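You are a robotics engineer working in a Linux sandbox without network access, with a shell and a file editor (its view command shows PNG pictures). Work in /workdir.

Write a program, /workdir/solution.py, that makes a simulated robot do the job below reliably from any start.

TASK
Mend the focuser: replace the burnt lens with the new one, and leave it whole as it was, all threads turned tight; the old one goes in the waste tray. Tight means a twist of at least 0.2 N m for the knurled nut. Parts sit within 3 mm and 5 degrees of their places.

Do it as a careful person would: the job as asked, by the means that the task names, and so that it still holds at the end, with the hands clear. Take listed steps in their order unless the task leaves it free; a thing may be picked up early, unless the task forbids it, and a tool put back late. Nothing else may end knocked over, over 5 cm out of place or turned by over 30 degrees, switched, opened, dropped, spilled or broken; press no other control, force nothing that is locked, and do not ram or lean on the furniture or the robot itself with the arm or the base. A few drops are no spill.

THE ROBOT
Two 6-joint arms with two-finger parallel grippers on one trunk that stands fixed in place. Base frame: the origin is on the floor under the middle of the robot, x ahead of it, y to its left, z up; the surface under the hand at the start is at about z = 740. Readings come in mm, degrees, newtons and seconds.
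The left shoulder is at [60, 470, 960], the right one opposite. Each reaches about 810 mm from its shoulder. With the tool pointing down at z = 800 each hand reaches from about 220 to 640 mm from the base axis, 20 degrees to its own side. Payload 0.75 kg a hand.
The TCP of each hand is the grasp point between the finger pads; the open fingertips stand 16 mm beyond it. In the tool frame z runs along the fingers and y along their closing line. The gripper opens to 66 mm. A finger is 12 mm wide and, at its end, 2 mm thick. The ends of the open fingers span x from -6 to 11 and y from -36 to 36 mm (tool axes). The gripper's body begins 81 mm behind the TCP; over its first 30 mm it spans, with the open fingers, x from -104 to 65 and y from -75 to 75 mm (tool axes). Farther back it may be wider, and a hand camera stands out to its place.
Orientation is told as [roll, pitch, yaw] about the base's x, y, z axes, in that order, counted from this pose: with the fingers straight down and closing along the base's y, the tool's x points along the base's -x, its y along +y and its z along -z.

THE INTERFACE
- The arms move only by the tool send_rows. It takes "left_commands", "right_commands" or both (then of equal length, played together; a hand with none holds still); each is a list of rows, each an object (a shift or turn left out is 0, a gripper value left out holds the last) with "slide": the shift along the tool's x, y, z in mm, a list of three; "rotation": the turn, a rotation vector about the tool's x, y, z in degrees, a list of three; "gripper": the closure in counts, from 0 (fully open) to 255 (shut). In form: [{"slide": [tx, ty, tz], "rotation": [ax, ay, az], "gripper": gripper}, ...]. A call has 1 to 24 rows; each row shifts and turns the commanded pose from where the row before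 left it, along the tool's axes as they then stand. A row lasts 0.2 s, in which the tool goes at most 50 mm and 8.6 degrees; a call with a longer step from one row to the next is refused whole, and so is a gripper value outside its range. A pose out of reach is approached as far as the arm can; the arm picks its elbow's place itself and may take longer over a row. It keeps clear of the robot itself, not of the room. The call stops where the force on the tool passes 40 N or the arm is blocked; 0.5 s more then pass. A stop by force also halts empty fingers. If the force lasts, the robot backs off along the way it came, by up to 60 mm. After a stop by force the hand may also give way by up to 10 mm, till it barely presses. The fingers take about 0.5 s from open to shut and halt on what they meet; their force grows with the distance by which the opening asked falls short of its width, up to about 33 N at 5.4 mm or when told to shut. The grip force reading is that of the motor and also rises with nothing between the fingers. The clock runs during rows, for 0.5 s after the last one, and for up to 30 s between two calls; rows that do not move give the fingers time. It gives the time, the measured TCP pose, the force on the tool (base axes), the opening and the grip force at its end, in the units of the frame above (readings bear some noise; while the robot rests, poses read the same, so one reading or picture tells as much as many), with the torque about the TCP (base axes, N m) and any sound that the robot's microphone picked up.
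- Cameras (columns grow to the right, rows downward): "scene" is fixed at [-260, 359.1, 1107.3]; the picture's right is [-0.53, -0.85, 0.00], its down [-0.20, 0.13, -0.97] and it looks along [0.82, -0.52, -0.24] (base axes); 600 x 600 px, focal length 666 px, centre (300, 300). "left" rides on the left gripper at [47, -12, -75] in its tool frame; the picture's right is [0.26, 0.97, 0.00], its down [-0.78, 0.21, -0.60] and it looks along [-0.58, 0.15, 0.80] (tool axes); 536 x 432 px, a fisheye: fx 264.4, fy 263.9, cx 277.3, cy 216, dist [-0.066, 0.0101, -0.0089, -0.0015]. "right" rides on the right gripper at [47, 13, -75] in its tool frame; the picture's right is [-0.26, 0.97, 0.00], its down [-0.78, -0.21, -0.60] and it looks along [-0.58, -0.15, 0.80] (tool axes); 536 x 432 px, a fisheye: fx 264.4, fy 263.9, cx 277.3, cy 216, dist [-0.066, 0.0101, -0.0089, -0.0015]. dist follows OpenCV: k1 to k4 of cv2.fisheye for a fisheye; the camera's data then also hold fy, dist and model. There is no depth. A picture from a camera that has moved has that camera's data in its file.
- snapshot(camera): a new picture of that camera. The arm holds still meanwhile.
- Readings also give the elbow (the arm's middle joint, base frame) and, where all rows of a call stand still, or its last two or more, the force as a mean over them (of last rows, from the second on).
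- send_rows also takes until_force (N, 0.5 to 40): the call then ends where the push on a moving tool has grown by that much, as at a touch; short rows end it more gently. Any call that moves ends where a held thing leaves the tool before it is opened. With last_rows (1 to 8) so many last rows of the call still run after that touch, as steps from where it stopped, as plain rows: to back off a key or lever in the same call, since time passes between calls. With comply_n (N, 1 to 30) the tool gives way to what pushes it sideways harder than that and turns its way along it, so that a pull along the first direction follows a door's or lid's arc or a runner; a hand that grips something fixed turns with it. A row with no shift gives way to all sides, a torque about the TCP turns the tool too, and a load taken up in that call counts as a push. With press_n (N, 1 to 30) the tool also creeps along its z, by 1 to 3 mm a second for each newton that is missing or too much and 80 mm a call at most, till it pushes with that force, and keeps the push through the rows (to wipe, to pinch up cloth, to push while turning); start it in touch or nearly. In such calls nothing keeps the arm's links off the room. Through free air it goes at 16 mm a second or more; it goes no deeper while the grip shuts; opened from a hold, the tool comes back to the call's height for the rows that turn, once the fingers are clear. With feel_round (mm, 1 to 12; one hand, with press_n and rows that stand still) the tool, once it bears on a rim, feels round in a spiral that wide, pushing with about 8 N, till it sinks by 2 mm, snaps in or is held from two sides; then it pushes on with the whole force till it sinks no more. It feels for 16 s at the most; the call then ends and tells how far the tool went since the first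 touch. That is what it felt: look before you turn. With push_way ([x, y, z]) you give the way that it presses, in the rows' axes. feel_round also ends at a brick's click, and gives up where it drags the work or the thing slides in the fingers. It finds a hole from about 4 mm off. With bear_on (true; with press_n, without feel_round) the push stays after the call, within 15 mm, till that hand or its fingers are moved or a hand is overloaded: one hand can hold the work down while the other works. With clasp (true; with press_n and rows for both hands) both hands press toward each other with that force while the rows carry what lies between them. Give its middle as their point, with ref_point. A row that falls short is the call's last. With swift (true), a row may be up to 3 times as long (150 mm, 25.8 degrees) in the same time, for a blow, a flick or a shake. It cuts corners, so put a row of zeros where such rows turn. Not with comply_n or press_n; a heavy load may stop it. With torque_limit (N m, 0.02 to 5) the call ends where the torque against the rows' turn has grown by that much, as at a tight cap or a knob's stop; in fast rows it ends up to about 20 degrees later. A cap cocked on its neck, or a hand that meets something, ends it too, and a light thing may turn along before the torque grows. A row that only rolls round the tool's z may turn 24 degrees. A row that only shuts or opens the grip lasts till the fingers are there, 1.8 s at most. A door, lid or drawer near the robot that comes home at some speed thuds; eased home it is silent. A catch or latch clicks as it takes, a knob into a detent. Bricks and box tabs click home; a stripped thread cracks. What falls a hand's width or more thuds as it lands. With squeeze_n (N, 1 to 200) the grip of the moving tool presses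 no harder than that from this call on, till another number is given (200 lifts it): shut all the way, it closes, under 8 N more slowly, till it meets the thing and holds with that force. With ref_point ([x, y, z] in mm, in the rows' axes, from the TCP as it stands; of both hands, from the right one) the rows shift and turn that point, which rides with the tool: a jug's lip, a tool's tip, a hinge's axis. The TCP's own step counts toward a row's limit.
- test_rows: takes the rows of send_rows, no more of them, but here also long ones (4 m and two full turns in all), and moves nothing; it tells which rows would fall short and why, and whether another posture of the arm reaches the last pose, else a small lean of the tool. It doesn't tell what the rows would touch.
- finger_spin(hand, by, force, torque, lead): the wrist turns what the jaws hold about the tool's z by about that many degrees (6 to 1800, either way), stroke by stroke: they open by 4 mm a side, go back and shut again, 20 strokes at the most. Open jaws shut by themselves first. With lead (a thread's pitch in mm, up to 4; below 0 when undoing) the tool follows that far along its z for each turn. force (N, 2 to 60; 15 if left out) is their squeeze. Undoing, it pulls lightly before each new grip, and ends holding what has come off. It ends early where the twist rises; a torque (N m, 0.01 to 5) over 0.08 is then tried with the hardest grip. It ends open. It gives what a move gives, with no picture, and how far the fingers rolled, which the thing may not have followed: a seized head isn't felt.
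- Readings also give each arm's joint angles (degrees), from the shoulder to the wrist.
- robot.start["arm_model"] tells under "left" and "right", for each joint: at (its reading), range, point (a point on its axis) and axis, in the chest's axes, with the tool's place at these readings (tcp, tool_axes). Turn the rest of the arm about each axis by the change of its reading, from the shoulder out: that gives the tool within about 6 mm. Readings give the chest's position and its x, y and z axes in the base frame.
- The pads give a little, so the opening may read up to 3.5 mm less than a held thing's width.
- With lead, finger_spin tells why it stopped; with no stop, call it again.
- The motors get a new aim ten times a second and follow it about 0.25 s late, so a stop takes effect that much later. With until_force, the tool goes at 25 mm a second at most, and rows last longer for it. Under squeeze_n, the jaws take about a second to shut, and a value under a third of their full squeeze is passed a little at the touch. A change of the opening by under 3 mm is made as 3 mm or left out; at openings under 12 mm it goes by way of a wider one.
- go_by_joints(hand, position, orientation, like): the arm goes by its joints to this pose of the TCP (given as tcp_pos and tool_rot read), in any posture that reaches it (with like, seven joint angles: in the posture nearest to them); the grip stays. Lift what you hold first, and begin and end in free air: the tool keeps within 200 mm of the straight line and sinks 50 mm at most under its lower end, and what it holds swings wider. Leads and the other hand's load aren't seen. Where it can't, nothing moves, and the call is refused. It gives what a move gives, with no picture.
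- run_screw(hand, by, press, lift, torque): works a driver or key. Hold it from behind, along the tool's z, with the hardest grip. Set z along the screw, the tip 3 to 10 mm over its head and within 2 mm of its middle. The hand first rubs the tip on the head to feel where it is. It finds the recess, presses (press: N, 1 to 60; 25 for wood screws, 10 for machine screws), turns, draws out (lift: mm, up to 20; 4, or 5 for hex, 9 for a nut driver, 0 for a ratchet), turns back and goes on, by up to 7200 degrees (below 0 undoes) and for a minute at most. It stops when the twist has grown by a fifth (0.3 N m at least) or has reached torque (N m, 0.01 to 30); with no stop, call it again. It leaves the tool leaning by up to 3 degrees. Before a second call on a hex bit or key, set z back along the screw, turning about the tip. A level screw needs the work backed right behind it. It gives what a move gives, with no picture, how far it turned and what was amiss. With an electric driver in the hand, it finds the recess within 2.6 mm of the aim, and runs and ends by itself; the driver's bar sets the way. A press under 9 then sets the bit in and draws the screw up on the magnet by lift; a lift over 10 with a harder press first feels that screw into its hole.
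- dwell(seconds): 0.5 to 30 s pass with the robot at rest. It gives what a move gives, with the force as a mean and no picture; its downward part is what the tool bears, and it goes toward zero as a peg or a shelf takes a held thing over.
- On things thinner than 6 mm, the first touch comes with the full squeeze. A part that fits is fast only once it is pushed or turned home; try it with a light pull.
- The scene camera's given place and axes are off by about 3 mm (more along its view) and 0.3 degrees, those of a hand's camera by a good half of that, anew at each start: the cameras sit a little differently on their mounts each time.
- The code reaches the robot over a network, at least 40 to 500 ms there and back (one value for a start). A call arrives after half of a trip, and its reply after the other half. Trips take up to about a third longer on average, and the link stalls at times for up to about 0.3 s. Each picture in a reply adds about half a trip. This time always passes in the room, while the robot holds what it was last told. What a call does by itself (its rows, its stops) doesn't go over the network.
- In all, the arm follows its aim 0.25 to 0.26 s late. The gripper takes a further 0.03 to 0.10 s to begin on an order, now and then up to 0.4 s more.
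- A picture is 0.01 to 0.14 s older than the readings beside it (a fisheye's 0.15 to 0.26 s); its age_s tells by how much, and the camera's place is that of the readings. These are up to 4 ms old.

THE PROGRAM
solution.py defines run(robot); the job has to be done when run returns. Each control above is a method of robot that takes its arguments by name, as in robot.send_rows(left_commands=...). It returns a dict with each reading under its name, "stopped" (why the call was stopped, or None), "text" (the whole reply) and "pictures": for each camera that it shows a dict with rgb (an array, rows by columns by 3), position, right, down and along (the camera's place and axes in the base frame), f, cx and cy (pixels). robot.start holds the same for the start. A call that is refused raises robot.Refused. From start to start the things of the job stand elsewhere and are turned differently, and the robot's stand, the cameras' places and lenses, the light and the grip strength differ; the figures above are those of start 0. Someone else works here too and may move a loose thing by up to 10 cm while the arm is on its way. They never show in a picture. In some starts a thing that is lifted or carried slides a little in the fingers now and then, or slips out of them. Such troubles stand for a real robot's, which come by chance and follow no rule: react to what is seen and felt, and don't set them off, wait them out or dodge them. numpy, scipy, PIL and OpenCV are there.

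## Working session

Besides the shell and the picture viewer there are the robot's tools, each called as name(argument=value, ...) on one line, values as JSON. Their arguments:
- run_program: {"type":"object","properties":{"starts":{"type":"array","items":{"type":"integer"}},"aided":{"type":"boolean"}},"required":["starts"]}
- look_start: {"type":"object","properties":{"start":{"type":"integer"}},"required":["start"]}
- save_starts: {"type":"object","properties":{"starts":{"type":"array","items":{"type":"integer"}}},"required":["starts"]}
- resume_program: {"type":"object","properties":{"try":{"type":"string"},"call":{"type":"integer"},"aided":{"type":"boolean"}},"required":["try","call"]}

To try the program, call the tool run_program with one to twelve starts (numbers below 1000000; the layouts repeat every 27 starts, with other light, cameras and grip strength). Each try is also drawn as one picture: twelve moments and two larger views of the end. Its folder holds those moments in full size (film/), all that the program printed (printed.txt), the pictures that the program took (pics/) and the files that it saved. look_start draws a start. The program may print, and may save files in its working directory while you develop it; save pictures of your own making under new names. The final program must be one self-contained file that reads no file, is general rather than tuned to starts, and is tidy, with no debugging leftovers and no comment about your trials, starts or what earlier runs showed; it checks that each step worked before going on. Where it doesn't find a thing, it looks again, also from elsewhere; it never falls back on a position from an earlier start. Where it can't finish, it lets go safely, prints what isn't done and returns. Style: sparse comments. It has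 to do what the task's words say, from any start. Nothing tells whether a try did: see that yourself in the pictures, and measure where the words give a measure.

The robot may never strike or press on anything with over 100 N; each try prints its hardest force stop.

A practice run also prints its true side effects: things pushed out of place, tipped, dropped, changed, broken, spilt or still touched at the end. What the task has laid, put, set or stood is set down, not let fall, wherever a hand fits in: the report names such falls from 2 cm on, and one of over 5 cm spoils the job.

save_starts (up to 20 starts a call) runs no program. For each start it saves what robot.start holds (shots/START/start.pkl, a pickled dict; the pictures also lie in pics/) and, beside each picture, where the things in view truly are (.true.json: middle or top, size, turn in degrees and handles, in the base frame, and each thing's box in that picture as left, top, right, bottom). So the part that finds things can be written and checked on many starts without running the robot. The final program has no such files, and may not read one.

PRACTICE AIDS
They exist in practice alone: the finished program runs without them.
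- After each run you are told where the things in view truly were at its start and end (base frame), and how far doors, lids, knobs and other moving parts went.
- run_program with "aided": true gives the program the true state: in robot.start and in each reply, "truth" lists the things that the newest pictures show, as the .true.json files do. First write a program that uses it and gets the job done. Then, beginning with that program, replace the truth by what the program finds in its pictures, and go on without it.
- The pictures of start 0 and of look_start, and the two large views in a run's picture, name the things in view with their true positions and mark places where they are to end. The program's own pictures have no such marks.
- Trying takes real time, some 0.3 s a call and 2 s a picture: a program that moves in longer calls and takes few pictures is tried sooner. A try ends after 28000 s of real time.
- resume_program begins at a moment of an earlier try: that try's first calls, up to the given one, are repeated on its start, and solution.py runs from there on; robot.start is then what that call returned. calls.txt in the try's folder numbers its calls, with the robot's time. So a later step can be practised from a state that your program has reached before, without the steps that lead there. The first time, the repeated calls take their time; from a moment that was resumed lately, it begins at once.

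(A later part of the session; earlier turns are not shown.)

run_program(starts=[13,8,19,2,7,14,4,6,10,11,22,24], aided=true)

```text
start 13: the program ran to its end; ended at 3761 s after 1838 calls; force stops 0; side effects: none; picture: runs/053_start13/film.png
truly, at the start (base frame, mm): service stand middle [505.0, -114.0, 797.0], turned -111.0 degrees; collimator middle [505.0, -113.0, 766.0], turned -111.0 degrees; spacer block middle [505.0, -113.0, 785.0], turned -111.0 degrees; lens middle [391.0, -155.0, 748.0], turned -79.0 degrees; cover glass middle [505.0, -113.0, 820.0], turned -111.0 degrees; nozzle plate middle [505.0, -113.0, 843.0], turned -111.0 degrees; knurled nut middle [522.0, -71.0, 847.0], turned -111.0 degrees; knurled nut middle [489.0, -157.0, 847.0], turned -111.0 degrees; burnt lens middle [505.0, -113.0, 804.0], turned -111.0 degrees; waste tray top [455.0, 162.0, 744.0], turned -80.0 degrees; waste tray middle [455.0, 162.0, 755.0], turned -80.0 degrees; cylinder barrel middle [245.0, 390.0, 765.0], turned -81.0 degrees
truly, at the end (base frame, mm): service stand middle [507.0, -117.0, 797.0], turned -112.0 degrees; collimator middle [507.0, -116.0, 766.0], turned -112.0 degrees; spacer block middle [507.0, -116.0, 785.0], turned -112.0 degrees; lens middle [507.0, -116.0, 804.0], turned -112.0 degrees; cover glass middle [507.0, -116.0, 820.0], turned -112.0 degrees; nozzle plate middle [507.0, -117.0, 843.0], turned -113.0 degrees; knurled nut middle [524.0, -75.0, 847.0], turned 9.0 degrees; knurled nut middle [490.0, -159.0, 847.0], turned -72.0 degrees; burnt lens middle [316.0, -185.0, 748.0], turned -73.0 degrees; waste tray top [455.0, 162.0, 744.0], turned -80.0 degrees; cylinder barrel middle [245.0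, 390.0, 765.0], turned -81.0 degrees; waste tray middle [455.0, 162.0, 755.0], turned -80.0 degrees
let slip nut 1 at [-140  -59   71] 366
Setback: the knurled nut slipped out of the fingers
  fell 552,-339,747 y146 t180 433,-334,747 y115 t0
  reclaimed 402
let slip white at [  4  -1 153] 425
Setback: the nozzle plate slipped out of the fingers
  fell 496,-212,843 y-108 t0
let slip white at [-184  -78   77] 516
Setback: the nozzle plate slipped out of the fingers
  fell 478,-377,754 y133 t138
Setback: the nozzle plate slipped out of the fingers
  fell 508,-377,754 y-31 t138
Setback: the nozzle plate could not be laid right way up
  fell 493,-393,753 y135 t138
Setback: the nozzle plate could not be laid right way up
  fell 491,-394,754 y134 t138
Setback: the nozzle plate could not be laid right way up
  fell 497,-391,753 y130 t138
  reclaimed 3180
Setback: a nut could not be gripped
Setback: a nut could not be gripped
Setback: a nut could not be gripped
Not done: the burnt lens is not in the waste tray; the nuts are not both tight
wall 05:51 4965

start 8: the program ran to its end; ended at 1458 s after 1039 calls; force stops 0; side effects: none; picture: runs/053_start8/film.png
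truly, at the start (base frame, mm): service stand middle [465.0, 53.0, 797.0], turned -66.0 degrees; collimator middle [465.0, 53.0, 766.0], turned -66.0 degrees; spacer block middle [465.0, 53.0, 785.0], turned -66.0 degrees; lens middle [649.0, -141.0, 748.0], turned -68.0 degrees; cover glass middle [464.0, 53.0, 820.0], turned -66.0 degrees; nozzle plate middle [464.0, 53.0, 843.0], turned -66.0 degrees; knurled nut middle [446.0, 95.0, 847.0], turned -66.0 degrees; knurled nut middle [483.0, 11.0, 847.0], turned -66.0 degrees; burnt lens middle [465.0, 53.0, 804.0], turned -66.0 degrees; waste tray top [510.0, 280.0, 744.0], turned -90.0 degrees; cylinder barrel middle [245.0, 340.0, 765.0], turned -81.0 degrees; waste tray middle [510.0, 280.0, 755.0], turned -90.0 degrees
truly, at the end (base frame, mm): service stand middle [471.0, 53.0, 797.0], turned -68.0 degrees; collimator middle [471.0, 54.0, 766.0], turned -68.0 degrees; spacer block middle [471.0, 54.0, 785.0], turned -68.0 degrees; lens middle [471.0, 53.0, 804.0], turned 112.0 degrees; cover glass middle [471.0, 54.0, 820.0], turned -68.0 degrees; nozzle plate middle [471.0, 54.0, 843.0], turned -68.0 degrees; knurled nut middle [453.0, 96.0, 847.0], turned -157.0 degrees; knurled nut middle [488.0, 11.0, 847.0], turned -78.0 degrees; burnt lens middle [513.0, 280.0, 752.0], turned -87.0 degrees; waste tray top [508.0, 279.0, 744.0], turned -90.0 degrees; cylinder barrel middle [245.0, 340.0, 765.0], turned -81.0 degrees; waste tray middle [508.0, 279.0, 755.0], turned -90.0 degrees
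let slip lens at [  6  -2 145] 592
Setback: the new lens slipped out of the fingers
  fell 538,-74,756 y73 t10
  reclaimed 690
let slip white at [  4  -1 144] 834
Setback: the nozzle plate slipped out of the fingers
  fell 450,-101,843 y-66 t0
let slip white at [-145   58   42] 917
Setback: the nozzle plate slipped out of the fingers
  fell 445,-254,755 y-1 t0
  reclaimed 969
The focuser is mended.
wall 05:50 2074

start 19: the program ran to its end; ended at 931 s after 615 calls; force stops 0; side effects: none; picture: runs/053_start19/film.png
truly, at the start (base frame, mm): service stand middle [461.0, -69.0, 797.0], turned -69.0 degrees; collimator middle [461.0, -68.0, 766.0], turned -69.0 degrees; spacer block middle [461.0, -68.0, 785.0], turned -69.0 degrees; lens middle [673.0, -340.0, 748.0], turned -69.0 degrees; cover glass middle [461.0, -68.0, 820.0], turned -69.0 degrees; nozzle plate middle [461.0, -68.0, 843.0], turned -69.0 degrees; knurled nut middle [444.0, -26.0, 847.0], turned -69.0 degrees; knurled nut middle [477.0, -111.0, 847.0], turned -69.0 degrees; burnt lens middle [461.0, -68.0, 804.0], turned -69.0 degrees; waste tray top [510.0, 180.0, 744.0], turned -90.0 degrees; cylinder barrel middle [245.0, 240.0, 765.0], turned -81.0 degrees; waste tray middle [510.0, 180.0, 755.0], turned -90.0 degrees
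truly, at the end (base frame, mm): service stand middle [451.0, -120.0, 797.0], turned -67.0 degrees; collimator middle [451.0, -120.0, 766.0], turned -67.0 degrees; spacer block middle [451.0, -120.0, 785.0], turned -67.0 degrees; lens middle [452.0, -120.0, 804.0], turned 113.0 degrees; cover glass middle [452.0, -120.0, 820.0], turned -67.0 degrees; nozzle plate middle [451.0, -121.0, 843.0], turned -67.0 degrees; knurled nut middle [319.0, -39.0, 747.0], turned -179.0 degrees; knurled nut middle [402.0, -108.0, 760.0], turned -99.0 degrees; burnt lens middle [333.0, -154.0, 748.0], turned -73.0 degrees; waste tray top [510.0, 180.0, 744.0], turned -90.0 degrees; cylinder barrel middle [245.0, 240.0, 765.0], turned -81.0 degrees; waste tray middle [510.0, 180.0, 755.0], turned -90.0 degrees
let slip nut -1 at [ 67  59 165] 250
Setback: the knurled nut slipped out of the fingers
  fell 433,-78,847 y-67 t0 402,-108,760 y-99 t0
  reclaimed 290
let slip burnt at [ 14 126  31] 546
Setback: the burnt lens slipped out of the fingers
  fell 333,-154,748 y-73 t0
  reclaimed 605
let slip lens at [-22  10 165] 642
Setback: the new lens slipped out of the fingers
  fell 469,-237,757 y108 t9
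  reclaimed 693
Setback: the knurled nut cannot be gripped where it lies
Setback: the knurled nut cannot be gripped where it lies
Setback: the knurled nut cannot be gripped where it lies
Setback: the knurled nut cannot be gripped where it lies
Setback: the knurled nut cannot be gripped where it lies
Setback: the knurled nut cannot be gripped where it lies
Setback: the knurled nut cannot be gripped where it lies
Not done: the burnt lens is not in the waste tray; the nuts are not both tight; the stand is not back in its place
wall 05:50 1416

start 2: the program ran to its end; ended at 1279 s after 750 calls; force stops 0; side effects: none; picture: runs/053_start2/film.png
truly, at the start (base frame, mm): service stand middle [457.0, -66.0, 797.0], turned -54.0 degrees; collimator middle [457.0, -66.0, 766.0], turned -54.0 degrees; spacer block middle [457.0, -66.0, 785.0], turned -54.0 degrees; lens middle [644.0, -437.0, 748.0], turned -85.0 degrees; cover glass middle [457.0, -66.0, 820.0], turned -54.0 degrees; nozzle plate middle [457.0, -66.0, 843.0], turned -54.0 degrees; knurled nut middle [430.0, -29.0, 847.0], turned -54.0 degrees; knurled nut middle [484.0, -103.0, 847.0], turned -54.0 degrees; burnt lens middle [457.0, -66.0, 804.0], turned -54.0 degrees; waste tray top [560.0, 180.0, 744.0], turned -90.0 degrees; cylinder barrel middle [295.0, 240.0, 765.0], turned -81.0 degrees; waste tray middle [560.0, 180.0, 755.0], turned -90.0 degrees
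truly, at the end (base frame, mm): service stand middle [451.0, -106.0, 797.0], turned -52.0 degrees; collimator middle [451.0, -106.0, 766.0], turned -52.0 degrees; spacer block middle [451.0, -106.0, 785.0], turned -52.0 degrees; lens middle [451.0, -107.0, 804.0], turned -52.0 degrees; cover glass middle [451.0, -106.0, 820.0], turned -52.0 degrees; nozzle plate middle [451.0, -106.0, 843.0], turned -52.0 degrees; knurled nut middle [425.0, -150.0, 760.0], turned -26.0 degrees; knurled nut middle [479.0, -143.0, 847.0], turned -100.0 degrees; burnt lens middle [332.0, -166.0, 748.0], turned -70.0 degrees; cylinder barrel middle [295.0, 240.0, 765.0], turned -81.0 degrees
let slip nut 1 at [-43  23 166] 372
Setback: the knurled nut slipped out of the fingers
  fell 426,-150,760 y-26 t180 434,-241,747 y174 t0
Setback: the knurled nut cannot be gripped where it lies
  fell 426,-150,760 y-26 t180 434,-241,747 y174 t0
Setback: the knurled nut cannot be gripped where it lies
  fell 426,-150,760 y-26 t180 434,-241,747 y174 t0
Setback: the knurled nut cannot be gripped where it lies
  fell 426,-150,760 y-26 t180 434,-241,747 y174 t0
Setback: the knurled nut cannot be gripped where it lies
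  fell 426,-150,760 y-26 t180 434,-241,747 y174 t0
Setback: the knurled nut cannot be gripped where it lies
  fell 426,-150,760 y-26 t180 434,-241,747 y174 t0
  reclaimed 671
let slip white at [-158   61   63] 708
Setback: the nozzle plate slipped out of the fingers
  fell 497,-269,755 y-122 t0
  reclaimed 760
Setback: the knurled nut cannot be gripped where it lies
Setback: the knurled nut cannot be gripped where it lies
Not done: the burnt lens is not in the waste tray; the nuts are not both tight; the stand is not back in its place
wall 05:50 1861

start 7: the program ran to its end; ended at 1315 s after 858 calls; force stops 0; side effects: none; picture: runs/053_start7/film.png
truly, at the start (base frame, mm): service stand middle [484.0, -212.0, 797.0], turned -39.0 degrees; collimator middle [484.0, -212.0, 766.0], turned -39.0 degrees; spacer block middle [484.0, -212.0, 785.0], turned -39.0 degrees; lens middle [623.0, -283.0, 748.0], turned -72.0 degrees; cover glass middle [484.0, -212.0, 820.0], turned -39.0 degrees; nozzle plate middle [484.0, -212.0, 843.0], turned -39.0 degrees; knurled nut middle [448.0, -183.0, 847.0], turned -39.0 degrees; knurled nut middle [520.0, -241.0, 847.0], turned -39.0 degrees; burnt lens middle [484.0, -212.0, 804.0], turned -39.0 degrees; waste tray top [510.0, 180.0, 744.0], turned -90.0 degrees; waste tray middle [510.0, 180.0, 755.0], turned -90.0 degrees; cylinder barrel middle [245.0, 240.0, 765.0], turned -81.0 degrees
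truly, at the end (base frame, mm): service stand middle [482.0, -214.0, 797.0], turned -39.0 degrees; collimator middle [482.0, -214.0, 766.0], turned -39.0 degrees; spacer block middle [482.0, -214.0, 785.0], turned -39.0 degrees; lens middle [483.0, -214.0, 804.0], turned -39.0 degrees; cover glass middle [483.0, -214.0, 820.0], turned -39.0 degrees; nozzle plate middle [483.0, -214.0, 843.0], turned 140.0 degrees; knurled nut middle [447.0, -185.0, 847.0], turned -36.0 degrees; knurled nut middle [518.0, -243.0, 847.0], turned -37.0 degrees; burnt lens middle [514.0, 175.0, 752.0], turned 87.0 degrees; waste tray top [510.0, 180.0, 744.0], turned -90.0 degrees; cylinder barrel middle [245.0, 240.0, 765.0], turned -81.0 degrees; waste tray middle [510.0, 180.0, 755.0], turned -90.0 degrees
let slip white at [ -3   1 140] 320
Setback: the nozzle plate slipped out of the fingers
  fell 483,-212,843 y-39 t0
let slip white at [ 92 129  54] 584
Setback: the nozzle plate slipped out of the fingers
  fell 330,-264,755 y92 t0
  reclaimed 633
let slip red at [ -5  -3 121] 662
Setback: the cover glass slipped out of the fingers
  fell 483,-212,820 y-38 t0
  reclaimed 756
The focuser is mended.
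wall 05:50 1739

start 14: the program ran to its end; ended at 1880 s after 1201 calls; force stops 0; side effects: none; picture: runs/053_start14/film.png
truly, at the start (base frame, mm): service stand middle [490.0, -66.0, 797.0], turned -96.0 degrees; collimator middle [490.0, -66.0, 766.0], turned -96.0 degrees; spacer block middle [490.0, -66.0, 785.0], turned -96.0 degrees; lens middle [536.0, -308.0, 748.0], turned -106.0 degrees; cover glass middle [490.0, -66.0, 820.0], turned -96.0 degrees; nozzle plate middle [490.0, -66.0, 843.0], turned -96.0 degrees; knurled nut middle [495.0, -20.0, 847.0], turned -96.0 degrees; knurled nut middle [485.0, -112.0, 847.0], turned -96.0 degrees; burnt lens middle [490.0, -66.0, 804.0], turned -96.0 degrees; waste tray top [610.0, 230.0, 744.0], turned -90.0 degrees; cylinder barrel middle [345.0, 290.0, 765.0], turned -81.0 degrees; waste tray middle [610.0, 230.0, 755.0], turned -90.0 degrees
truly, at the end (base frame, mm): service stand middle [492.0, -70.0, 797.0], turned -98.0 degrees; collimator middle [492.0, -70.0, 766.0], turned -98.0 degrees; spacer block middle [492.0, -70.0, 785.0], turned -98.0 degrees; lens middle [492.0, -70.0, 804.0], turned -98.0 degrees; cover glass middle [492.0, -71.0, 820.0], turned -98.0 degrees; nozzle plate middle [492.0, -70.0, 843.0], turned -98.0 degrees; knurled nut middle [498.0, -25.0, 847.0], turned -105.0 degrees; knurled nut middle [486.0, -116.0, 847.0], turned -93.0 degrees; burnt lens middle [621.0, 231.0, 752.0], turned -90.0 degrees; waste tray top [610.0, 230.0, 744.0], turned -90.0 degrees; cylinder barrel middle [345.0, 290.0, 765.0], turned -81.0 degrees
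let slip red at [  4  -1 136] 484
Setback: the cover glass slipped out of the fingers
  fell 435,-126,820 y-98 t0
  reclaimed 583
let slip red at [  3   2 108] 757
Setback: the cover glass slipped out of the fingers
  fell 435,-126,820 y-98 t0
let slip red at [-128  -93   30] 847
  reclaimed 872
Setback: the waste tray cannot be found
Setback: the waste tray cannot be found
Setback: the waste tray cannot be found
Setback: the waste tray cannot be found
The focuser is mended.
wall 05:51 2424

start 4: the program ran to its end; ended at 961 s after 718 calls; force stops 0; side effects: none; picture: runs/053_start4/film.png
truly, at the start (base frame, mm): service stand middle [468.0, -157.0, 797.0], turned -120.0 degrees; collimator middle [468.0, -157.0, 766.0], turned -120.0 degrees; spacer block middle [468.0, -157.0, 785.0], turned -120.0 degrees; lens middle [438.0, -326.0, 748.0], turned -88.0 degrees; cover glass middle [468.0, -157.0, 820.0], turned -120.0 degrees; nozzle plate middle [468.0, -157.0, 843.0], turned -120.0 degrees; knurled nut middle [491.0, -117.0, 847.0], turned -120.0 degrees; knurled nut middle [445.0, -197.0, 847.0], turned -120.0 degrees; burnt lens middle [468.0, -157.0, 804.0], turned -120.0 degrees; waste tray top [510.0, 180.0, 744.0], turned -90.0 degrees; cylinder barrel middle [245.0, 240.0, 765.0], turned -81.0 degrees; waste tray middle [510.0, 180.0, 755.0], turned -90.0 degrees
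truly, at the end (base frame, mm): service stand middle [467.0, -157.0, 797.0], turned -120.0 degrees; collimator middle [467.0, -157.0, 766.0], turned -120.0 degrees; spacer block middle [467.0, -157.0, 785.0], turned -120.0 degrees; lens middle [467.0, -157.0, 804.0], turned -120.0 degrees; cover glass middle [467.0, -156.0, 820.0], turned -120.0 degrees; nozzle plate middle [468.0, -156.0, 843.0], turned -120.0 degrees; knurled nut middle [490.0, -117.0, 847.0], turned -112.0 degrees; knurled nut middle [444.0, -197.0, 847.0], turned -115.0 degrees; burnt lens middle [511.0, 189.0, 752.0], turned -84.0 degrees; waste tray top [510.0, 180.0, 744.0], turned -90.0 degrees; waste tray middle [510.0, 180.0, 755.0], turned -90.0 degrees
The focuser is mended.
wall 05:50 1272

start 6: the program ran to its end; ended at 1365 s after 895 calls; force stops 0; side effects: none; picture: runs/053_start6/film.png
truly, at the start (base frame, mm): service stand middle [529.0, -147.0, 797.0], turned -133.0 degrees; collimator middle [529.0, -147.0, 766.0], turned -133.0 degrees; spacer block middle [529.0, -147.0, 785.0], turned -133.0 degrees; lens middle [514.0, -348.0, 748.0], turned -88.0 degrees; cover glass middle [529.0, -147.0, 820.0], turned -133.0 degrees; nozzle plate middle [529.0, -147.0, 843.0], turned -133.0 degrees; knurled nut middle [561.0, -114.0, 847.0], turned -133.0 degrees; knurled nut middle [498.0, -181.0, 847.0], turned -133.0 degrees; burnt lens middle [529.0, -147.0, 804.0], turned -133.0 degrees; waste tray top [510.0, 180.0, 744.0], turned -90.0 degrees; cylinder barrel middle [245.0, 240.0, 765.0], turned -81.0 degrees; waste tray middle [510.0, 180.0, 755.0], turned -90.0 degrees
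truly, at the end (base frame, mm): service stand middle [523.0, -149.0, 797.0], turned -133.0 degrees; collimator middle [524.0, -149.0, 766.0], turned -133.0 degrees; spacer block middle [524.0, -149.0, 785.0], turned -133.0 degrees; lens middle [524.0, -149.0, 804.0], turned -133.0 degrees; cover glass middle [524.0, -149.0, 820.0], turned -133.0 degrees; nozzle plate middle [524.0, -149.0, 843.0], turned -133.0 degrees; knurled nut middle [555.0, -115.0, 847.0], turned -127.0 degrees; knurled nut middle [492.0, -183.0, 847.0], turned -137.0 degrees; burnt lens middle [508.0, 174.0, 752.0], turned 88.0 degrees; waste tray top [510.0, 180.0, 744.0], turned -90.0 degrees; cylinder barrel middle [245.0, 240.0, 765.0], turned -81.0 degrees; waste tray middle [510.0, 180.0, 755.0], turned -90.0 degrees
let slip lens at [  1   0 113] 624
Setback: the new lens slipped out of the fingers
  fell 474,-177,804 y-134 t0
  reclaimed 651
let slip red at [  1   0 116] 709
let slip red at [  1   0 106] 722
Setback: the cover glass slipped out of the fingers
  fell 474,-177,820 y-135 t0
  reclaimed 817
The focuser is mended.
wall 05:50 1923

start 10: the program ran to its end; ended at 1052 s after 768 calls; force stops 0; side effects: none; picture: runs/053_start10/film.png
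truly, at the start (base frame, mm): service stand middle [486.0, -269.0, 797.0], turned -153.0 degrees; collimator middle [486.0, -268.0, 766.0], turned -153.0 degrees; spacer block middle [486.0, -268.0, 785.0], turned -153.0 degrees; lens middle [376.0, -443.0, 748.0], turned 44.0 degrees; cover glass middle [486.0, -269.0, 820.0], turned -153.0 degrees; nozzle plate middle [486.0, -269.0, 843.0], turned -153.0 degrees; knurled nut middle [527.0, -248.0, 847.0], turned -153.0 degrees; knurled nut middle [445.0, -290.0, 847.0], turned -153.0 degrees; burnt lens middle [486.0, -268.0, 804.0], turned -153.0 degrees; waste tray top [510.0, 130.0, 744.0], turned -90.0 degrees; cylinder barrel middle [245.0, 190.0, 765.0], turned -81.0 degrees; waste tray middle [510.0, 130.0, 755.0], turned -90.0 degrees; leaflet middle [707.0, -231.0, 873.0], turned -92.0 degrees
truly, at the end (base frame, mm): service stand middle [483.0, -270.0, 797.0], turned -153.0 degrees; collimator middle [483.0, -270.0, 766.0], turned -153.0 degrees; spacer block middle [483.0, -270.0, 785.0], turned -153.0 degrees; lens middle [483.0, -270.0, 804.0], turned 26.0 degrees; cover glass middle [483.0, -270.0, 820.0], turned -153.0 degrees; nozzle plate middle [483.0, -270.0, 843.0], turned -153.0 degrees; knurled nut middle [524.0, -249.0, 847.0], turned -148.0 degrees; knurled nut middle [442.0, -291.0, 847.0], turned 5.0 degrees; burnt lens middle [510.0, 127.0, 752.0], turned -89.0 degrees; waste tray top [510.0, 130.0, 744.0], turned -90.0 degrees; cylinder barrel middle [245.0, 190.0, 765.0], turned -81.0 degrees; waste tray middle [510.0, 130.0, 755.0], turned -90.0 degrees
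Setback: the knurled nut slipped out of the fingers
  fell 527,-248,847 y-153 t0 445,-289,854 y-125 t0
  reclaimed 241
The focuser is mended.
wall 05:50 1518

start 11: the program ran to its end; ended at 1184 s after 861 calls; force stops 0; side effects: none; picture: runs/053_start11/film.png
truly, at the start (base frame, mm): service stand middle [496.0, -114.0, 797.0], turned -27.0 degrees; collimator middle [496.0, -114.0, 766.0], turned -27.0 degrees; spacer block middle [496.0, -114.0, 785.0], turned -27.0 degrees; lens middle [686.0, -358.0, 748.0], turned -69.0 degrees; cover glass middle [496.0, -114.0, 820.0], turned -27.0 degrees; nozzle plate middle [496.0, -114.0, 843.0], turned -27.0 degrees; knurled nut middle [456.0, -93.0, 847.0], turned -27.0 degrees; knurled nut middle [537.0, -135.0, 847.0], turned -27.0 degrees; burnt lens middle [496.0, -114.0, 804.0], turned -27.0 degrees; waste tray top [560.0, 180.0, 744.0], turned -90.0 degrees; cylinder barrel middle [295.0, 240.0, 765.0], turned -81.0 degrees; waste tray middle [560.0, 180.0, 755.0], turned -90.0 degrees
truly, at the end (base frame, mm): service stand middle [497.0, -115.0, 797.0], turned -27.0 degrees; collimator middle [496.0, -115.0, 766.0], turned -27.0 degrees; spacer block middle [496.0, -114.0, 785.0], turned -27.0 degrees; lens middle [497.0, -115.0, 804.0], turned -28.0 degrees; cover glass middle [497.0, -115.0, 820.0], turned -28.0 degrees; nozzle plate middle [496.0, -114.0, 843.0], turned -28.0 degrees; knurled nut middle [456.0, -94.0, 847.0], turned -22.0 degrees; knurled nut middle [537.0, -136.0, 847.0], turned -37.0 degrees; burnt lens middle [569.0, 187.0, 752.0], turned 91.0 degrees; waste tray top [560.0, 180.0, 744.0], turned -90.0 degrees; cylinder barrel middle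 [295.0, 240.0, 765.0], turned -81.0 degrees
let slip red at [ -2  -3 125] 447
Setback: the cover glass slipped out of the fingers
  fell 471,-134,820 y-29 t0
  reclaimed 498
let slip red at [-3  1 95] 727
let slip white at [ -2   1 111] 775
The focuser is mended.
wall 05:51 1611

start 22: the program ran to its end; ended at 1130 s after 854 calls; force stops 0; side effects: none; picture: runs/053_start22/film.png
truly, at the start (base frame, mm): service stand middle [450.0, -100.0, 797.0], turned -90.0 degrees; collimator middle [450.0, -99.0, 766.0], turned -90.0 degrees; spacer block middle [450.0, -99.0, 785.0], turned -90.0 degrees; lens middle [512.0, -298.0, 748.0], turned -62.0 degrees; cover glass middle [450.0, -99.0, 820.0], turned -90.0 degrees; nozzle plate middle [450.0, -99.0, 843.0], turned -90.0 degrees; knurled nut middle [450.0, -54.0, 847.0], turned -90.0 degrees; knurled nut middle [450.0, -146.0, 847.0], turned -90.0 degrees; burnt lens middle [450.0, -99.0, 804.0], turned -90.0 degrees; waste tray top [510.0, 280.0, 744.0], turned -90.0 degrees; cylinder barrel middle [245.0, 340.0, 765.0], turned -81.0 degrees; waste tray middle [510.0, 280.0, 755.0], turned -90.0 degrees
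truly, at the end (base frame, mm): service stand middle [450.0, -101.0, 797.0], turned -88.0 degrees; collimator middle [450.0, -100.0, 766.0], turned -88.0 degrees; spacer block middle [450.0, -100.0, 785.0], turned -88.0 degrees; lens middle [451.0, -100.0, 804.0], turned -88.0 degrees; cover glass middle [450.0, -101.0, 820.0], turned -88.0 degrees; nozzle plate middle [451.0, -100.0, 843.0], turned -88.0 degrees; knurled nut middle [449.0, -55.0, 847.0], turned -80.0 degrees; knurled nut middle [452.0, -147.0, 847.0], turned -86.0 degrees; burnt lens middle [512.0, 286.0, 752.0], turned -89.0 degrees; waste tray top [510.0, 280.0, 744.0], turned -90.0 degrees; cylinder barrel middle [245.0, 340.0, 765.0], turned -81.0 degrees; waste tray middle [510.0, 280.0, 755.0], turned -90.0 degrees
let slip burnt at [  2  -2 135] 452
Setback: the burnt lens slipped out of the fingers
  fell 436,-117,804 y-87 t0
  reclaimed 474
let slip burnt at [  3   0 106] 500
Setback: the burnt lens slipped out of the fingers
  fell 435,-116,804 y-87 t0
  reclaimed 560
let slip red at [ 1  0 93] 662
Setback: the stand is lost from sight
The focuser is mended.
wall 05:50 1582

start 24: the program ran to its end; ended at 1425 s after 1013 calls; force stops 0; side effects: none; picture: runs/053_start24/film.png
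truly, at the start (base frame, mm): service stand middle [350.0, 11.0, 797.0], turned -41.0 degrees; collimator middle [350.0, 12.0, 766.0], turned -41.0 degrees; spacer block middle [350.0, 12.0, 785.0], turned -41.0 degrees; lens middle [624.0, -334.0, 748.0], turned -70.0 degrees; cover glass middle [350.0, 11.0, 820.0], turned -41.0 degrees; nozzle plate middle [350.0, 11.0, 843.0], turned -41.0 degrees; knurled nut middle [315.0, 42.0, 847.0], turned -41.0 degrees; knurled nut middle [384.0, -19.0, 847.0], turned -41.0 degrees; burnt lens middle [350.0, 12.0, 804.0], turned -41.0 degrees; waste tray top [510.0, 230.0, 744.0], turned -90.0 degrees; cylinder barrel middle [245.0, 290.0, 765.0], turned -81.0 degrees; waste tray middle [510.0, 230.0, 755.0], turned -90.0 degrees; leaflet middle [731.0, -7.0, 873.0], turned -92.0 degrees
truly, at the end (base frame, mm): service stand middle [349.0, 12.0, 797.0], turned -42.0 degrees; collimator middle [348.0, 12.0, 766.0], turned -42.0 degrees; spacer block middle [348.0, 12.0, 785.0], turned -42.0 degrees; lens middle [348.0, 12.0, 804.0], turned -42.0 degrees; cover glass middle [348.0, 13.0, 820.0], turned -42.0 degrees; nozzle plate middle [348.0, 13.0, 843.0], turned -42.0 degrees; knurled nut middle [315.0, 43.0, 847.0], turned -29.0 degrees; knurled nut middle [383.0, -19.0, 847.0], turned -30.0 degrees; burnt lens middle [515.0, 226.0, 752.0], turned -91.0 degrees; waste tray top [510.0, 230.0, 744.0], turned -90.0 degrees; cylinder barrel middle [245.0, 290.0, 765.0], turned -81.0 degrees; waste tray middle [510.0, 230.0, 755.0], turned -90.0 degrees
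let slip lens at [ -1  -1 111] 621
let slip lens at [-1  1 98] 632
Setback: the new lens slipped out of the fingers
  fell 449,-89,804 y-39 t0
  reclaimed 703
let slip lens at [ -2   2 114] 758
Setback: the burnt lens slipped out of the fingers
  fell 344,-158,748 y-41 t0
  reclaimed 1321
The focuser is mended.
wall 05:51 1988
```

```bash
cd /workdir; grep -v "see hunt\|lower\|take\|turned" runs/053_start14/notes.txt | grep -n "tray\|TROUBLE\|align" | cut -c1-190 | head -70
```

```text
11:25/11     see tray 0.65 [644.73 284.47 739.28] 5.1 tilt [0.54 0.14] moved [ 24.73 -15.53  -0.72]
12:25/11     see tray 0.68 [646.98 284.67 738.13] 4.1 tilt [-0.01  0.3 ] moved [ 2.25  0.2  -1.14]
13:25/11     see tray 0.36 [575.68 246.08 735.4 ] 94.6 tilt [-0.07  0.12] moved [-14.32 -13.92  -4.6 ]
14:25/11     see tray 0.37 [575.29 245.74 735.84] 94.2 tilt [-0.07  0.02] moved [-0.4  -0.34  0.44]
15:25/11     see tray 0.58 [625.6  244.56 741.26] 94.0 tilt [-1.14  0.78] moved [15.6   4.56  1.26]
16:25/11     see tray 0.62 [626.28 244.41 741.  ] 93.9 tilt [-1.99  0.91] moved [ 0.68 -0.15 -0.26]
17:25/11     see tray 0.15 [619.49 244.08 740.11] 119.6 tilt [0.06 0.07] moved [-0.51 -5.92  0.11]
18:25/11     see tray 0.15 [619.43 244.43 739.91] 119.8 tilt [-0.41 -0.24] moved [-0.07  0.35 -0.2 ]
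19:25/11     see tray 0.67 [624.46 246.14 737.6 ] 90.7 tilt [-0.83  3.44] moved [ 4.46 -3.86 -2.4 ]
20:25/11     see tray 0.68 [626.98 244.95 735.46] 89.7 tilt [-1.28  4.75] moved [ 2.52 -1.19 -2.15]
21:25/11     see tray 0.21 [640.82 266.25 738.76] 112.8 tilt [0.34 0.1 ] moved [ 0.82 -3.75 -1.24]
22:25/11     see tray 0.55 [632.4  252.56 732.88] 98.5 tilt [-0.18 -0.76] moved [ -8.42 -13.69  -5.88]
23:25/11     see tray 0.9 [625.95 213.32 742.94] 78.5 tilt [-3.14  1.6 ] moved [-14.05  23.32   2.94]
24:25/11     see tray 0.87 [617.84 216.91 741.69] 81.0 tilt [-3.4   1.14] moved [-8.11  3.59 -1.25]
25:25/11     see tray 0.83 [634.86 229.62 739.73] 89.2 tilt [-0.88 -1.05] moved [-5.14 -0.38 -0.27]
26:25/11     see tray 0.84 [634.96 229.72 739.64] 89.1 tilt [-0.98 -1.07] moved [ 0.09  0.1  -0.09]
27:25/11     see tray 0.25 [633.53 234.02 739.79] 64.2 tilt [-0.6  -0.09] moved [-6.47  4.02 -0.21]
28:25/11     see tray 0.24 [633.65 235.37 739.77] 65.5 tilt [-0.81  0.4 ] moved [ 0.12  1.35 -0.03]
29:25/11 seek tray 1.65 (array([634.96, 229.72, 739.64]), 89, 1)
122:318/47 TROUBLE the cover glass slipped out of the fingers
172:496/75 TROUBLE the cover glass slipped out of the fingers
284:889/134     see align 0.87 [ 434.03 -127.69  740.02] 86.3 tilt [1.03 1.46] moved [-2.62 -0.93 -0.44]
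285:889/134     see align 0.87 [ 434.05 -127.69  740.01] 86.3 tilt [1.03 1.46] moved [ 0.02  0.   -0.01]
286:889/134 aligned 0.87 [ 4.11 -0.03  1.16] [ 1.28 -1.05 -4.11]
287:891/135     see tray 0.7 [628.01 234.06 720.71] 90.0 tilt [ 1.48 -0.3 ] moved [ -6.95   4.34 -19.29]
288:891/135     see tray 0.76 [627.39 230.77 732.07] 90.1 tilt [ 0.05 -0.25] moved [-0.62 -3.29 -7.93]
296:911/139     see tray 0.0 [627.39 230.77 740.  ] 90.1 tilt [-0.  0.] moved [-0.  0.  0.]
297:914/140     see tray 0.55 [624.01 236.41 740.12] 90.2 tilt [-1.01 -0.2 ] moved [-3.37  5.64  0.12]
298:914/140     see tray 0.53 [624.02 236.15 739.51] 90.2 tilt [-1.08  0.06] moved [ 0.01 -0.26 -0.49]
299:914/140     see tray 0.36 [623.71 207.79 739.71] 90.2 tilt [-0.44 -0.04] moved [ 3.71  7.79 -0.29]
300:914/140     see tray 0.37 [624.16 209.43 747.09] 90.2 tilt [-1.53 -1.92] moved [0.45 1.64 7.39]
301:914/140 seek tray 0.78 (array([624.16, 209.43, 747.09]), 90, 2)
302:928/147     see tray 0.1 [648.45 262.75 737.09] 136.9 tilt [0.05 0.14] moved [-11.55 -17.25  -2.91]
303:928/147     see tray 0.1 [650.68 263.67 737.4 ] 138.4 tilt [-0.15  0.38] moved [2.23 0.92 0.31]
304:928/147     see tray 0.58 [662.51 267.57 741.11] -0.6 tilt [-1.12  2.86] moved [ 12.51 -22.43   1.11]
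305:928/147     see tray 0.6 [666.18 266.99 740.71] -0.1 tilt [-2.39  4.79] moved [ 3.67 -0.58 -0.4 ]
306:928/147 seek tray 0.99 (array([666.18, 266.99, 740.71]), 0, 5)
307:928/147 TROUBLE the waste tray cannot be found
310:943/149     see tray 0.66 [628.31 233.53 720.64] 90.1 tilt [ 1.32 -0.38] moved [  0.92   2.76 -19.36]
311:943/149     see tray 0.71 [627.42 230.45 732.45] 90.2 tilt [ 0.17 -0.16] moved [-0.89 -3.08 -7.55]
324:972/155     see tray 0.02 [627.42 229.54 740.67] 90.3 tilt [0.01 0.02] moved [ 0.   -0.91  0.67]
325:975/156     see tray 0.55 [624.09 233.26 737.09] 90.2 tilt [-1.52 -0.45] moved [-3.32  2.8  -2.91]
326:975/156     see tray 0.55 [624.09 233.36 737.06] 90.2 tilt [-1.51 -0.45] moved [-0.    0.1  -2.94]
327:975/156     see tray 0.5 [624.36 202.24 736.42] 90.2 tilt [-1.92  0.45] moved [ 4.36  2.24 -3.58]
328:975/156     see tray 0.52 [624.51 201.99 734.08] 90.2 tilt [-2.04  0.69] moved [ 0.15 -0.26 -2.34]
329:975/156 seek tray 0.91 (array([624.51, 201.99, 734.08]), 90, 2)
330:989/163     see tray 0.59 [664.02 266.5  739.28] -1.0 tilt [-1.65  2.57] moved [  4.02 -13.5   -0.72]
331:989/163     see tray 0.59 [667.52 266.18 739.  ] -0.4 tilt [-2.73  4.56] moved [ 3.51 -0.32 -0.27]
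332:989/163     see tray 0.08 [612.97 273.58 734.9 ] 44.2 tilt [1.01 0.28] moved [-17.03 -26.42  -5.1 ]
333:989/163     see tray 0.1 [610.9  269.29 734.34] 45.6 tilt [1.16 0.48] moved [-2.07 -4.29 -0.56]
334:989/163 seek tray 0.92 (array([667.52, 266.18, 739.  ]), 0, 5)
335:989/163 TROUBLE the waste tray cannot be found
338:1005/165     see tray 0.69 [627.76 233.13 721.06] 90.1 tilt [ 1.4  -0.17] moved [  0.34   2.67 -18.94]
339:1005/165     see tray 0.74 [627.36 231.13 731.32] 90.1 tilt [-0.43 -0.38] moved [-0.4  -2.   -8.68]
347:1023/169     see tray 0.02 [626.86 231.13 740.1 ] 89.9 tilt [-0.  0.] moved [-0.49 -0.    0.1 ]
348:1026/170     see tray 0.55 [623.76 235.68 739.47] 90.2 tilt [-1.05 -0.21] moved [-3.6   4.55 -0.53]
349:1026/170     see tray 0.56 [623.81 232.71 736.53] 90.2 tilt [-1.1  -0.48] moved [ 0.06 -2.98 -3.47]
351:1029/171     see tray 0.0 [623.81 232.71 740.  ] 90.2 tilt [-0.  0.] moved [-0.  0.  0.]
352:1032/172     see tray 0.55 [623.97 235.64 738.79] 90.2 tilt [-1.23 -0.31] moved [ 0.15  2.93 -1.21]
353:1032/172     see tray 0.55 [623.97 235.69 738.84] 90.2 tilt [-1.23 -0.34] moved [ 0.    0.05 -1.16]
354:1032/172     see tray 0.14 [625.13 206.14 741.1 ] 148.2 tilt [ 0.3  -0.19] moved [ 5.13 -3.86  1.1 ]
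355:1032/172     see tray 0.13 [625.39 206.23 741.68] 148.4 tilt [ 0.27 -0.17] moved [0.26 0.08 0.58]
356:1032/172 seek tray 0.53 (array([625.39, 206.23, 741.68]), 148, 0)
357:1046/179     see tray 0.1 [650.62 270.18 737.49] 136.5 tilt [-0.1   0.26] moved [-9.38 -9.82 -2.51]
358:1046/179     see tray 0.08 [652.5  269.93 738.06] 134.9 tilt [0.02 0.07] moved [ 1.88 -0.25  0.56]
359:1046/179     see tray 0.59 [662.03 268.55 740.53] 1.1 tilt [-1.78 -0.94] moved [ 12.03 -21.45   0.53]
360:1046/179     see tray 0.58 [665.28 268.4  739.98] 1.2 tilt [-3.32 -1.03] moved [ 3.24 -0.15 -0.55]
361:1046/179 seek tray 0.95 (array([665.28, 268.4 , 739.98]), 1, 3)
362:1046/179 TROUBLE the waste tray cannot be found
365:1061/181     see tray 0.59 [619.56 230.91 733.24] 90.2 tilt [-0.61 -0.5 ] moved [-4.26 -1.79 -6.76]
```

```bash
cd /workdir; grep -v "see hunt\|lower\|take\|turned" runs/053_start13/notes.txt | grep "hunted\|TROUBLE\|landed\|picked\|missed\|put " | cut -c1-200 | head -90; echo; grep -v "see hunt\|lower\|turned" runs/053_start13/notes.txt | tail -50 | cut -c1-200
```

```text
168/29 put nut -1 [ 1.08  0.88 -0.18] [-7.1 -3.1 13.1]
255/39 TROUBLE the knurled nut slipped out of the fingers
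269/44 hunted nut 1 1.02 [ 549.48 -341.89  747.01] 0 0 [([552.0, -339.0, 747.0], 146.0, 180), ([433.0, -334.0, 747.0], 115.0, 0)]
284/47 TROUBLE the nozzle plate slipped out of the fingers
298/52 hunted white 0.98 [ 497.06 -208.85  833.8 ] 171 72 [([496.0, -212.0, 843.0], -108.0, 0)]
311/55 picked white [0.8  0.68 0.18] 47.6
318/56 TROUBLE the nozzle plate slipped out of the fingers
338/64 hunted white 0.95 [ 481.75 -373.95  757.34] 137 132 [([478.0, -377.0, 754.0], 133.0, 138)]
351/67 picked white [-1.69  0.19 -1.95] 48.7
361/68 landed [ 0.41 -0.12  1.26] [-5.  -0.4  6.3] 165 [([495.0, -390.0, 756.0], 131.0, 172)]
373/72 hunted white 0.45 [ 497.74 -176.43  846.91] 119 40 [([505.0, -382.0, 754.0], 121.0, 138)]
385/78 hunted white 0.76 [ 506.71 -370.13  761.3 ] 138 121 [([505.0, -382.0, 754.0], 121.0, 138)]
404/81 picked white [-0.69  0.05 -1.52] 48.4
415/82 landed [-1.12 -0.7  -1.05] [-1.5 -0.2 12.3] 179 [([497.0, -390.0, 756.0], -51.0, 170)]
428/86 hunted white 1.0 [ 484.31 -402.31  758.04] 139 125 [([490.0, -396.0, 754.0], -55.0, 138)]
442/89 picked white [-1.85 -0.37 -3.21] 48.7
453/90 landed [-1.19  0.28  3.16] [-6.4 -1.4  6.8] 152 [([500.0, -388.0, 756.0], -53.0, 169)]
466/94 hunted white 0.99 [ 487.79 -397.33  760.76] 139 133 [([493.0, -394.0, 754.0], -48.0, 138)]
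480/97 picked white [-1.42 -1.18 -3.35] 48.4
481/97 TROUBLE the nozzle plate slipped out of the fingers
499/104 hunted white 0.99 [ 510.64 -373.53  758.65] 137 148 [([508.0, -377.0, 754.0], -31.0, 138)]
512/107 picked white [-2.83  0.73 -2.41] 48.7
523/108 landed [ 2.6  -0.39  1.53] [-8.4 -1.4  8.4] 164 [([495.0, -388.0, 756.0], 129.0, 171)]
536/112 hunted white 1.0 [ 488.8  -395.93  759.83] 139 132 [([494.0, -390.0, 754.0], 132.0, 138)]
551/115 picked white [-1.96 -0.56 -3.22] 48.7
562/116 landed [-1.95 -0.2   3.21] [-9.7  0.   7.9] 153 [([500.0, -387.0, 756.0], 127.0, 169)]
575/120 hunted white 0.88 [ 491.83 -395.43  757.71] 170 132 [([500.0, -387.0, 753.0], 132.0, 138)]
590/126 hunted white 1.0 [ 495.2  -392.55  759.37] 139 132 [([500.0, -387.0, 753.0], 132.0, 138)]
604/129 picked white [-1.35 -0.6  -3.05] 48.7
614/130 landed [-0.57  0.35  3.31] [-7.7  0.3  3.1] 152 [([499.0, -388.0, 756.0], 127.0, 170)]
627/134 hunted white 0.99 [ 489.04 -398.69  758.88] 139 131 [([494.0, -393.0, 754.0], 131.0, 138)]
642/137 picked white [-1.53 -1.03 -2.95] 49.3
653/138 landed [-3.02 -0.04  3.22] [-3.5 -1.5  6.7] 150 [([502.0, -388.0, 756.0], 124.0, 169)]
665/142 hunted white 1.0 [ 493.62 -393.    760.05] 139 129 [([499.0, -389.0, 753.0], 129.0, 138)]
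678/145 picked white [-2.53 -0.58 -2.71] 49.0
689/146 landed [-1.34  0.15  3.03] [-7.5 -1.8  7.9] 152 [([500.0, -388.0, 756.0], 126.0, 169)]
702/150 hunted white 0.87 [ 485.18 -402.42  756.57] 166 135 [([493.0, -393.0, 753.0], 135.0, 138)]
702/150 TROUBLE the nozzle plate could not be laid right way up
717/155 hunted white 0.99 [ 487.67 -399.34  758.76] 139 134 [([493.0, -393.0, 753.0], 135.0, 138)]
731/158 picked white [-2.35 -0.92 -3.26] 49.0
741/159 landed [1.9  0.09 3.18] [-7.  -1.6  7. ] 153 [([496.0, -388.0, 756.0], 126.0, 170)]
754/163 hunted white 1.0 [ 483.13 -399.87  759.48] 139 133 [([488.0, -394.0, 754.0], 133.0, 138)]
769/166 picked white [-3.55 -0.43 -3.18] 48.4
779/167 landed [0.65 0.34 3.06] [-6.9 -0.3  4.9] 153 [([498.0, -388.0, 756.0], 126.0, 172)]
792/171 hunted white 0.99 [ 483.72 -401.67  759.38] 139 133 [([489.0, -396.0, 754.0], 133.0, 138)]
808/174 picked white [-2.41 -0.08 -3.22] 48.7
818/175 landed [-0.92  0.09  3.13] [-6.2 -0.9  5.2] 152 [([499.0, -388.0, 756.0], 126.0, 170)]
830/179 hunted white 1.0 [ 494.1  -393.52  759.86] 139 131 [([499.0, -388.0, 754.0], 130.0, 138)]
844/182 picked white [-2.3  -0.57 -3.21] 48.7
854/183 landed [-0.73 -0.01  3.32] [-6.6  0.1  6. ] 151 [([499.0, -388.0, 756.0], 126.0, 171)]
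867/187 hunted white 0.98 [ 485.91 -400.02  759.45] 139 135 [([491.0, -394.0, 754.0], 135.0, 138)]
883/190 picked white [-2.99 -1.46 -3.61] 48.4
893/191 landed [-0.13  0.24  2.95] [-5.7 -1.3  6.3] 153 [([498.0, -388.0, 756.0], 127.0, 171)]
906/195 hunted white 1.0 [ 483.93 -402.71  757.66] 139 130 [([489.0, -396.0, 754.0], 130.0, 138)]
920/198 picked white [-1.81  0.45 -2.82] 48.7
931/199 landed [-0.86 -0.26  2.6 ] [-6.3 -0.7  9.1] 152 [([499.0, -387.0, 756.0], 128.0, 171)]
944/203 hunted white 0.98 [ 485.21 -399.98  759.9 ] 139 134 [([491.0, -394.0, 754.0], 134.0, 138)]
944/203 TROUBLE the nozzle plate could not be laid right way up
959/208 hunted white 0.98 [ 485.5  -400.52  759.55] 139 135 [([491.0, -394.0, 754.0], 134.0, 138)]
974/211 picked white [-1.89 -1.36 -2.92] 49.0
984/212 landed [-0.07  0.16  2.5 ] [-8.1 -1.2  4.8] 152 [([498.0, -387.0, 756.0], 127.0, 171)]
997/216 hunted white 0.99 [ 484.7  -398.29  760.74] 139 135 [([489.0, -395.0, 754.0], 135.0, 138)]
1012/219 picked white [-2.65  0.08 -2.76] 48.7
1022/220 landed [ 0.65 -0.62  3.23] [-6.6 -1.   7.4] 153 [([497.0, -387.0, 756.0], 127.0, 170)]
1034/224 hunted white 0.95 [ 482.44 -402.23  758.68] 139 137 [([487.0, -397.0, 753.0], 137.0, 138)]
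1048/227 picked white [-2.5  -1.88 -3.19] 48.7
1058/228 landed [ 0.49 -1.13  2.62] [-7.3 -1.6  7.1] 152 [([497.0, -386.0, 756.0], 127.0, 172)]
1070/232 hunted white 0.99 [ 489.01 -392.1   758.9 ] 139 132 [([494.0, -387.0, 754.0], 131.0, 138)]
1084/235 picked white [-2.59 -0.59 -2.78] 48.4
1095/236 landed [-0.27  0.09  2.74] [-10.7  -1.7  10.4] 154 [([498.0, -388.0, 756.0], 129.0, 169)]
1108/240 hunted white 1.0 [ 490.33 -397.07  759.48] 139 133 [([495.0, -391.0, 754.0], 132.0, 138)]
1123/243 picked white [-2.98  0.27 -3.03] 48.7
1134/244 landed [-0.48 -0.85  3.2 ] [-6.6 -1.7  8.6] 153 [([499.0, -387.0, 756.0], 126.0, 171)]
1146/248 hunted white 1.0 [ 492.62 -391.63  760.65] 139 132 [([498.0, -387.0, 754.0], 131.0, 138)]
1159/251 picked white [-2.58 -0.93 -3.33] 48.7
1170/252 landed [-0.78  0.28  3.21] [-8.5 -1.3  8.3] 152 [([499.0, -388.0, 756.0], 126.0, 169)]
1183/256 hunted white 0.88 [ 488.95 -399.23  756.87] 168 130 [([497.0, -391.0, 753.0], 130.0, 138)]
1183/256 TROUBLE the nozzle plate could not be laid right way up
1198/261 hunted white 1.0 [ 491.66 -397.32  759.16] 139 130 [([497.0, -391.0, 753.0], 130.0, 138)]
1214/264 picked white [-2.18 -0.69 -2.58] 48.7
1225/265 landed [0.46 0.33 3.19] [-7.8 -0.7  7.4] 152 [([498.0, -388.0, 756.0], 126.0, 170)]
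1238/269 hunted white 1.0 [ 486.88 -399.06  757.85] 139 129 [([493.0, -393.0, 754.0], 129.0, 138)]
1252/272 picked white [-1.67 -0.43 -3.11] 48.7
1263/273 landed [-0.87 -0.09  3.11] [-8.2 -0.1  4.2] 152 [([499.0, -388.0, 756.0], 126.0, 170)]
1276/277 hunted white 1.0 [ 486.74 -401.22  758.55] 139 131 [([492.0, -396.0, 754.0], 131.0, 138)]
1294/280 picked white [-3.09  1.05 -2.41] 48.7
1304/281 landed [0.83 0.33 1.47] [-7.6 -0.8  4.9] 152 [([497.0, -388.0, 756.0], 128.0, 173)]
1316/285 hunted white 1.06 [ 497.77 -386.85  764.72] 180 129 [([499.0, -386.0, 756.0], 129.0, 180)]
1330/288 picked white [-3.15 -0.67 -0.01] 47.9
1342/289 landed [-1.6  -0.84  3.67] [-5.5 -2.6  8.1] 138 [([526.0, -436.0, 800.0], -50.0, 66)]

1725/344     see nut 0.09 [ 509.87 -165.93  848.34] 70.5 tilt [0.06 0.03] moved [-0.1   0.05  0.61]
1732/344   take [-0.22  0.58  2.16] 16.8 rise 7.9 0.09 [847.0, 847.0]
1735/345     see stand 0.66 [ 494.79 -208.99  740.58] 70.4 tilt [ 0.07 -0.04] moved [0.26 0.41 0.06]
1735/345     see nut 0.15 [ 510.42 -165.83  848.22] 70.4 tilt [ 0.07 -0.04] moved [ 0.04 -0.11 -0.22]
1742/345   take [-0.17  0.46 -2.16] 0.0 rise 7.6 0.15 [847.0, 847.0]
1742/345 TROUBLE a nut could not be gripped
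1748/346     see stand 0.66 [ 494.84 -208.92  740.56] 70.1 tilt [ 0.02 -0.13] moved [ 0.05  0.06 -0.02]
1752/347     see stand 0.68 [ 494.98 -209.05  740.51] 70.4 tilt [ 0.02 -0.01] moved [ 0.14 -0.12 -0.05]
1752/347     see nut 0.12 [ 510.4  -165.6   848.39] 70.4 tilt [ 0.02 -0.01] moved [-0.06  0.13  0.24]
1759/347   take [-0.    0.7  -2.89] 0.0 rise 7.9 0.12 [847.0, 847.0]
1762/348     see stand 0.66 [ 494.86 -209.1   740.41] 70.4 tilt [0.04 0.04] moved [-0.12 -0.06 -0.09]
1762/348     see nut 0.13 [ 510.39 -165.51  848.25] 70.4 tilt [0.04 0.04] moved [-0.    0.18  0.01]
1764/348   take [ 0.2  -0.21  1.17] 16.8 rise 7.9 0.13 [847.0, 847.0]
1767/349     see stand 0.65 [ 494.47 -209.24  740.23] 70.4 tilt [ 0.11 -0.04] moved [-0.39 -0.14 -0.18]
1767/349     see nut 0.23 [ 510.16 -166.06  847.97] 70.4 tilt [ 0.11 -0.04] moved [ 0.04 -0.07 -0.16]
1769/349   take [0.27 0.04 1.08] 16.8 rise 7.7 0.23 [847.0, 847.0]
1769/349 TROUBLE a nut could not be gripped
1775/350     see stand 0.67 [ 494.91 -208.75  740.68] 70.2 tilt [ 0.   -0.13] moved [0.44 0.49 0.45]
1779/351     see stand 0.67 [ 494.68 -209.26  740.37] 70.3 tilt [ 0.11 -0.01] moved [-0.23 -0.51 -0.31]
1779/351     see nut 0.12 [ 510.38 -165.87  847.89] 70.3 tilt [ 0.11 -0.01] moved [ 0.    0.11 -0.19]
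1781/351   take [ 0.09  0.43 -0.09] 16.5 rise 7.5 0.12 [847.0, 847.0]
1784/352     see stand 0.64 [ 494.84 -209.22  740.43] 70.4 tilt [ 0.1  -0.05] moved [0.16 0.04 0.06]
1784/352     see nut 0.24 [ 510.54 -165.77  847.71] 70.4 tilt [ 0.1  -0.05] moved [ 0.08  0.21 -0.27]
1788/352   take [-0.05 -0.27 -1.17] 0.0 rise 7.3 0.24 [847.0, 847.0]
1791/353     see stand 0.67 [ 494.78 -209.16  740.65] 70.4 tilt [ 0.01 -0.02] moved [-0.07  0.06  0.22]
1791/353     see nut 0.17 [ 510.19 -165.81  848.2 ] 70.4 tilt [ 0.01 -0.02] moved [-0.03  0.06  0.27]
1793/353   take [ 0.19 -0.21 -0.98] 0.0 rise 7.5 0.17 [847.0, 847.0]
1793/353 TROUBLE a nut could not be gripped
1800/354     see stand 0.73 [ 494.25 -209.82  739.89] 70.4 tilt [0.05 0.01] moved [-0.53 -0.66 -0.76]
1802/355     see stand 0.7 [ 494.27 -209.67  740.21] 70.4 tilt [ 0.04 -0.19] moved [0.03 0.15 0.31]
1810/355     haul [ 495.1  -205.2   835.43] [-11.6 -10.3 -17.2] 47.6
1811/355     haul [ 497.   -200.7   835.43] [-12.8 -13.2 -14.7] 47.6
1812/355     haul [ 499.5  -195.2   835.53] [-10.4 -14.9 -12.4] 47.6
1813/355     haul [ 501.5  -187.7   835.63] [-11.8 -16.6 -11.2] 47.6
1814/355     haul [ 503.6  -181.5   835.73] [-10.5 -16.1 -10. ] 47.6
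1815/355     haul [ 504.4  -173.4   835.83] [-12.1 -17.4  -9.5] 47.6
1816/355     haul [ 505.6  -166.5   835.73] [-11.7 -18.6  -8.2] 47.6
1817/355     haul [ 506.6  -160.7   835.73] [ -7.  -16.4  -8.6] 47.6
1818/355     haul [ 507.6  -151.3   835.93] [ -8.9 -18.5  -8.1] 47.6
1819/355     haul [ 508.   -144.2   835.63] [-10.2 -18.5  -8.3] 47.6
1820/355     haul [ 508.3  -136.3   835.73] [ -9.7 -19.3  -8.4] 47.6
1821/355     haul [ 508.9  -130.5   835.63] [-12.5 -21.3  -5.4] 47.6
1822/355     haul [ 508.6  -120.1   835.73] [ -8.5 -18.2  -7.5] 47.6
1823/355     haul [ 508.7  -115.2   835.53] [-12.3 -21.9  -7.6] 47.6
1824/355     haul [ 508.5  -113.1   835.53] [-12.8 -23.9  -5.4] 47.6
1825/355     haul [ 508.7  -111.7   835.63] [-13.1 -24.4  -4.5] 47.6
1826/355     haul [ 508.5  -107.9   835.63] [ -9.5 -23.   -6.3] 47.6
1826/355 hauled right [ -9.5 -23.   -6.3] 47.6
1833/356     see stand 0.74 [ 507.65 -111.52  739.96] 67.5 tilt [-0.14 -0.21] moved [-1.02  1.44 -0.04]
1833/356 stand at [ 507.65 -111.52  739.96] 67.53975974205468 goal [ 505.76 -109.42] 68.54354510003168
```

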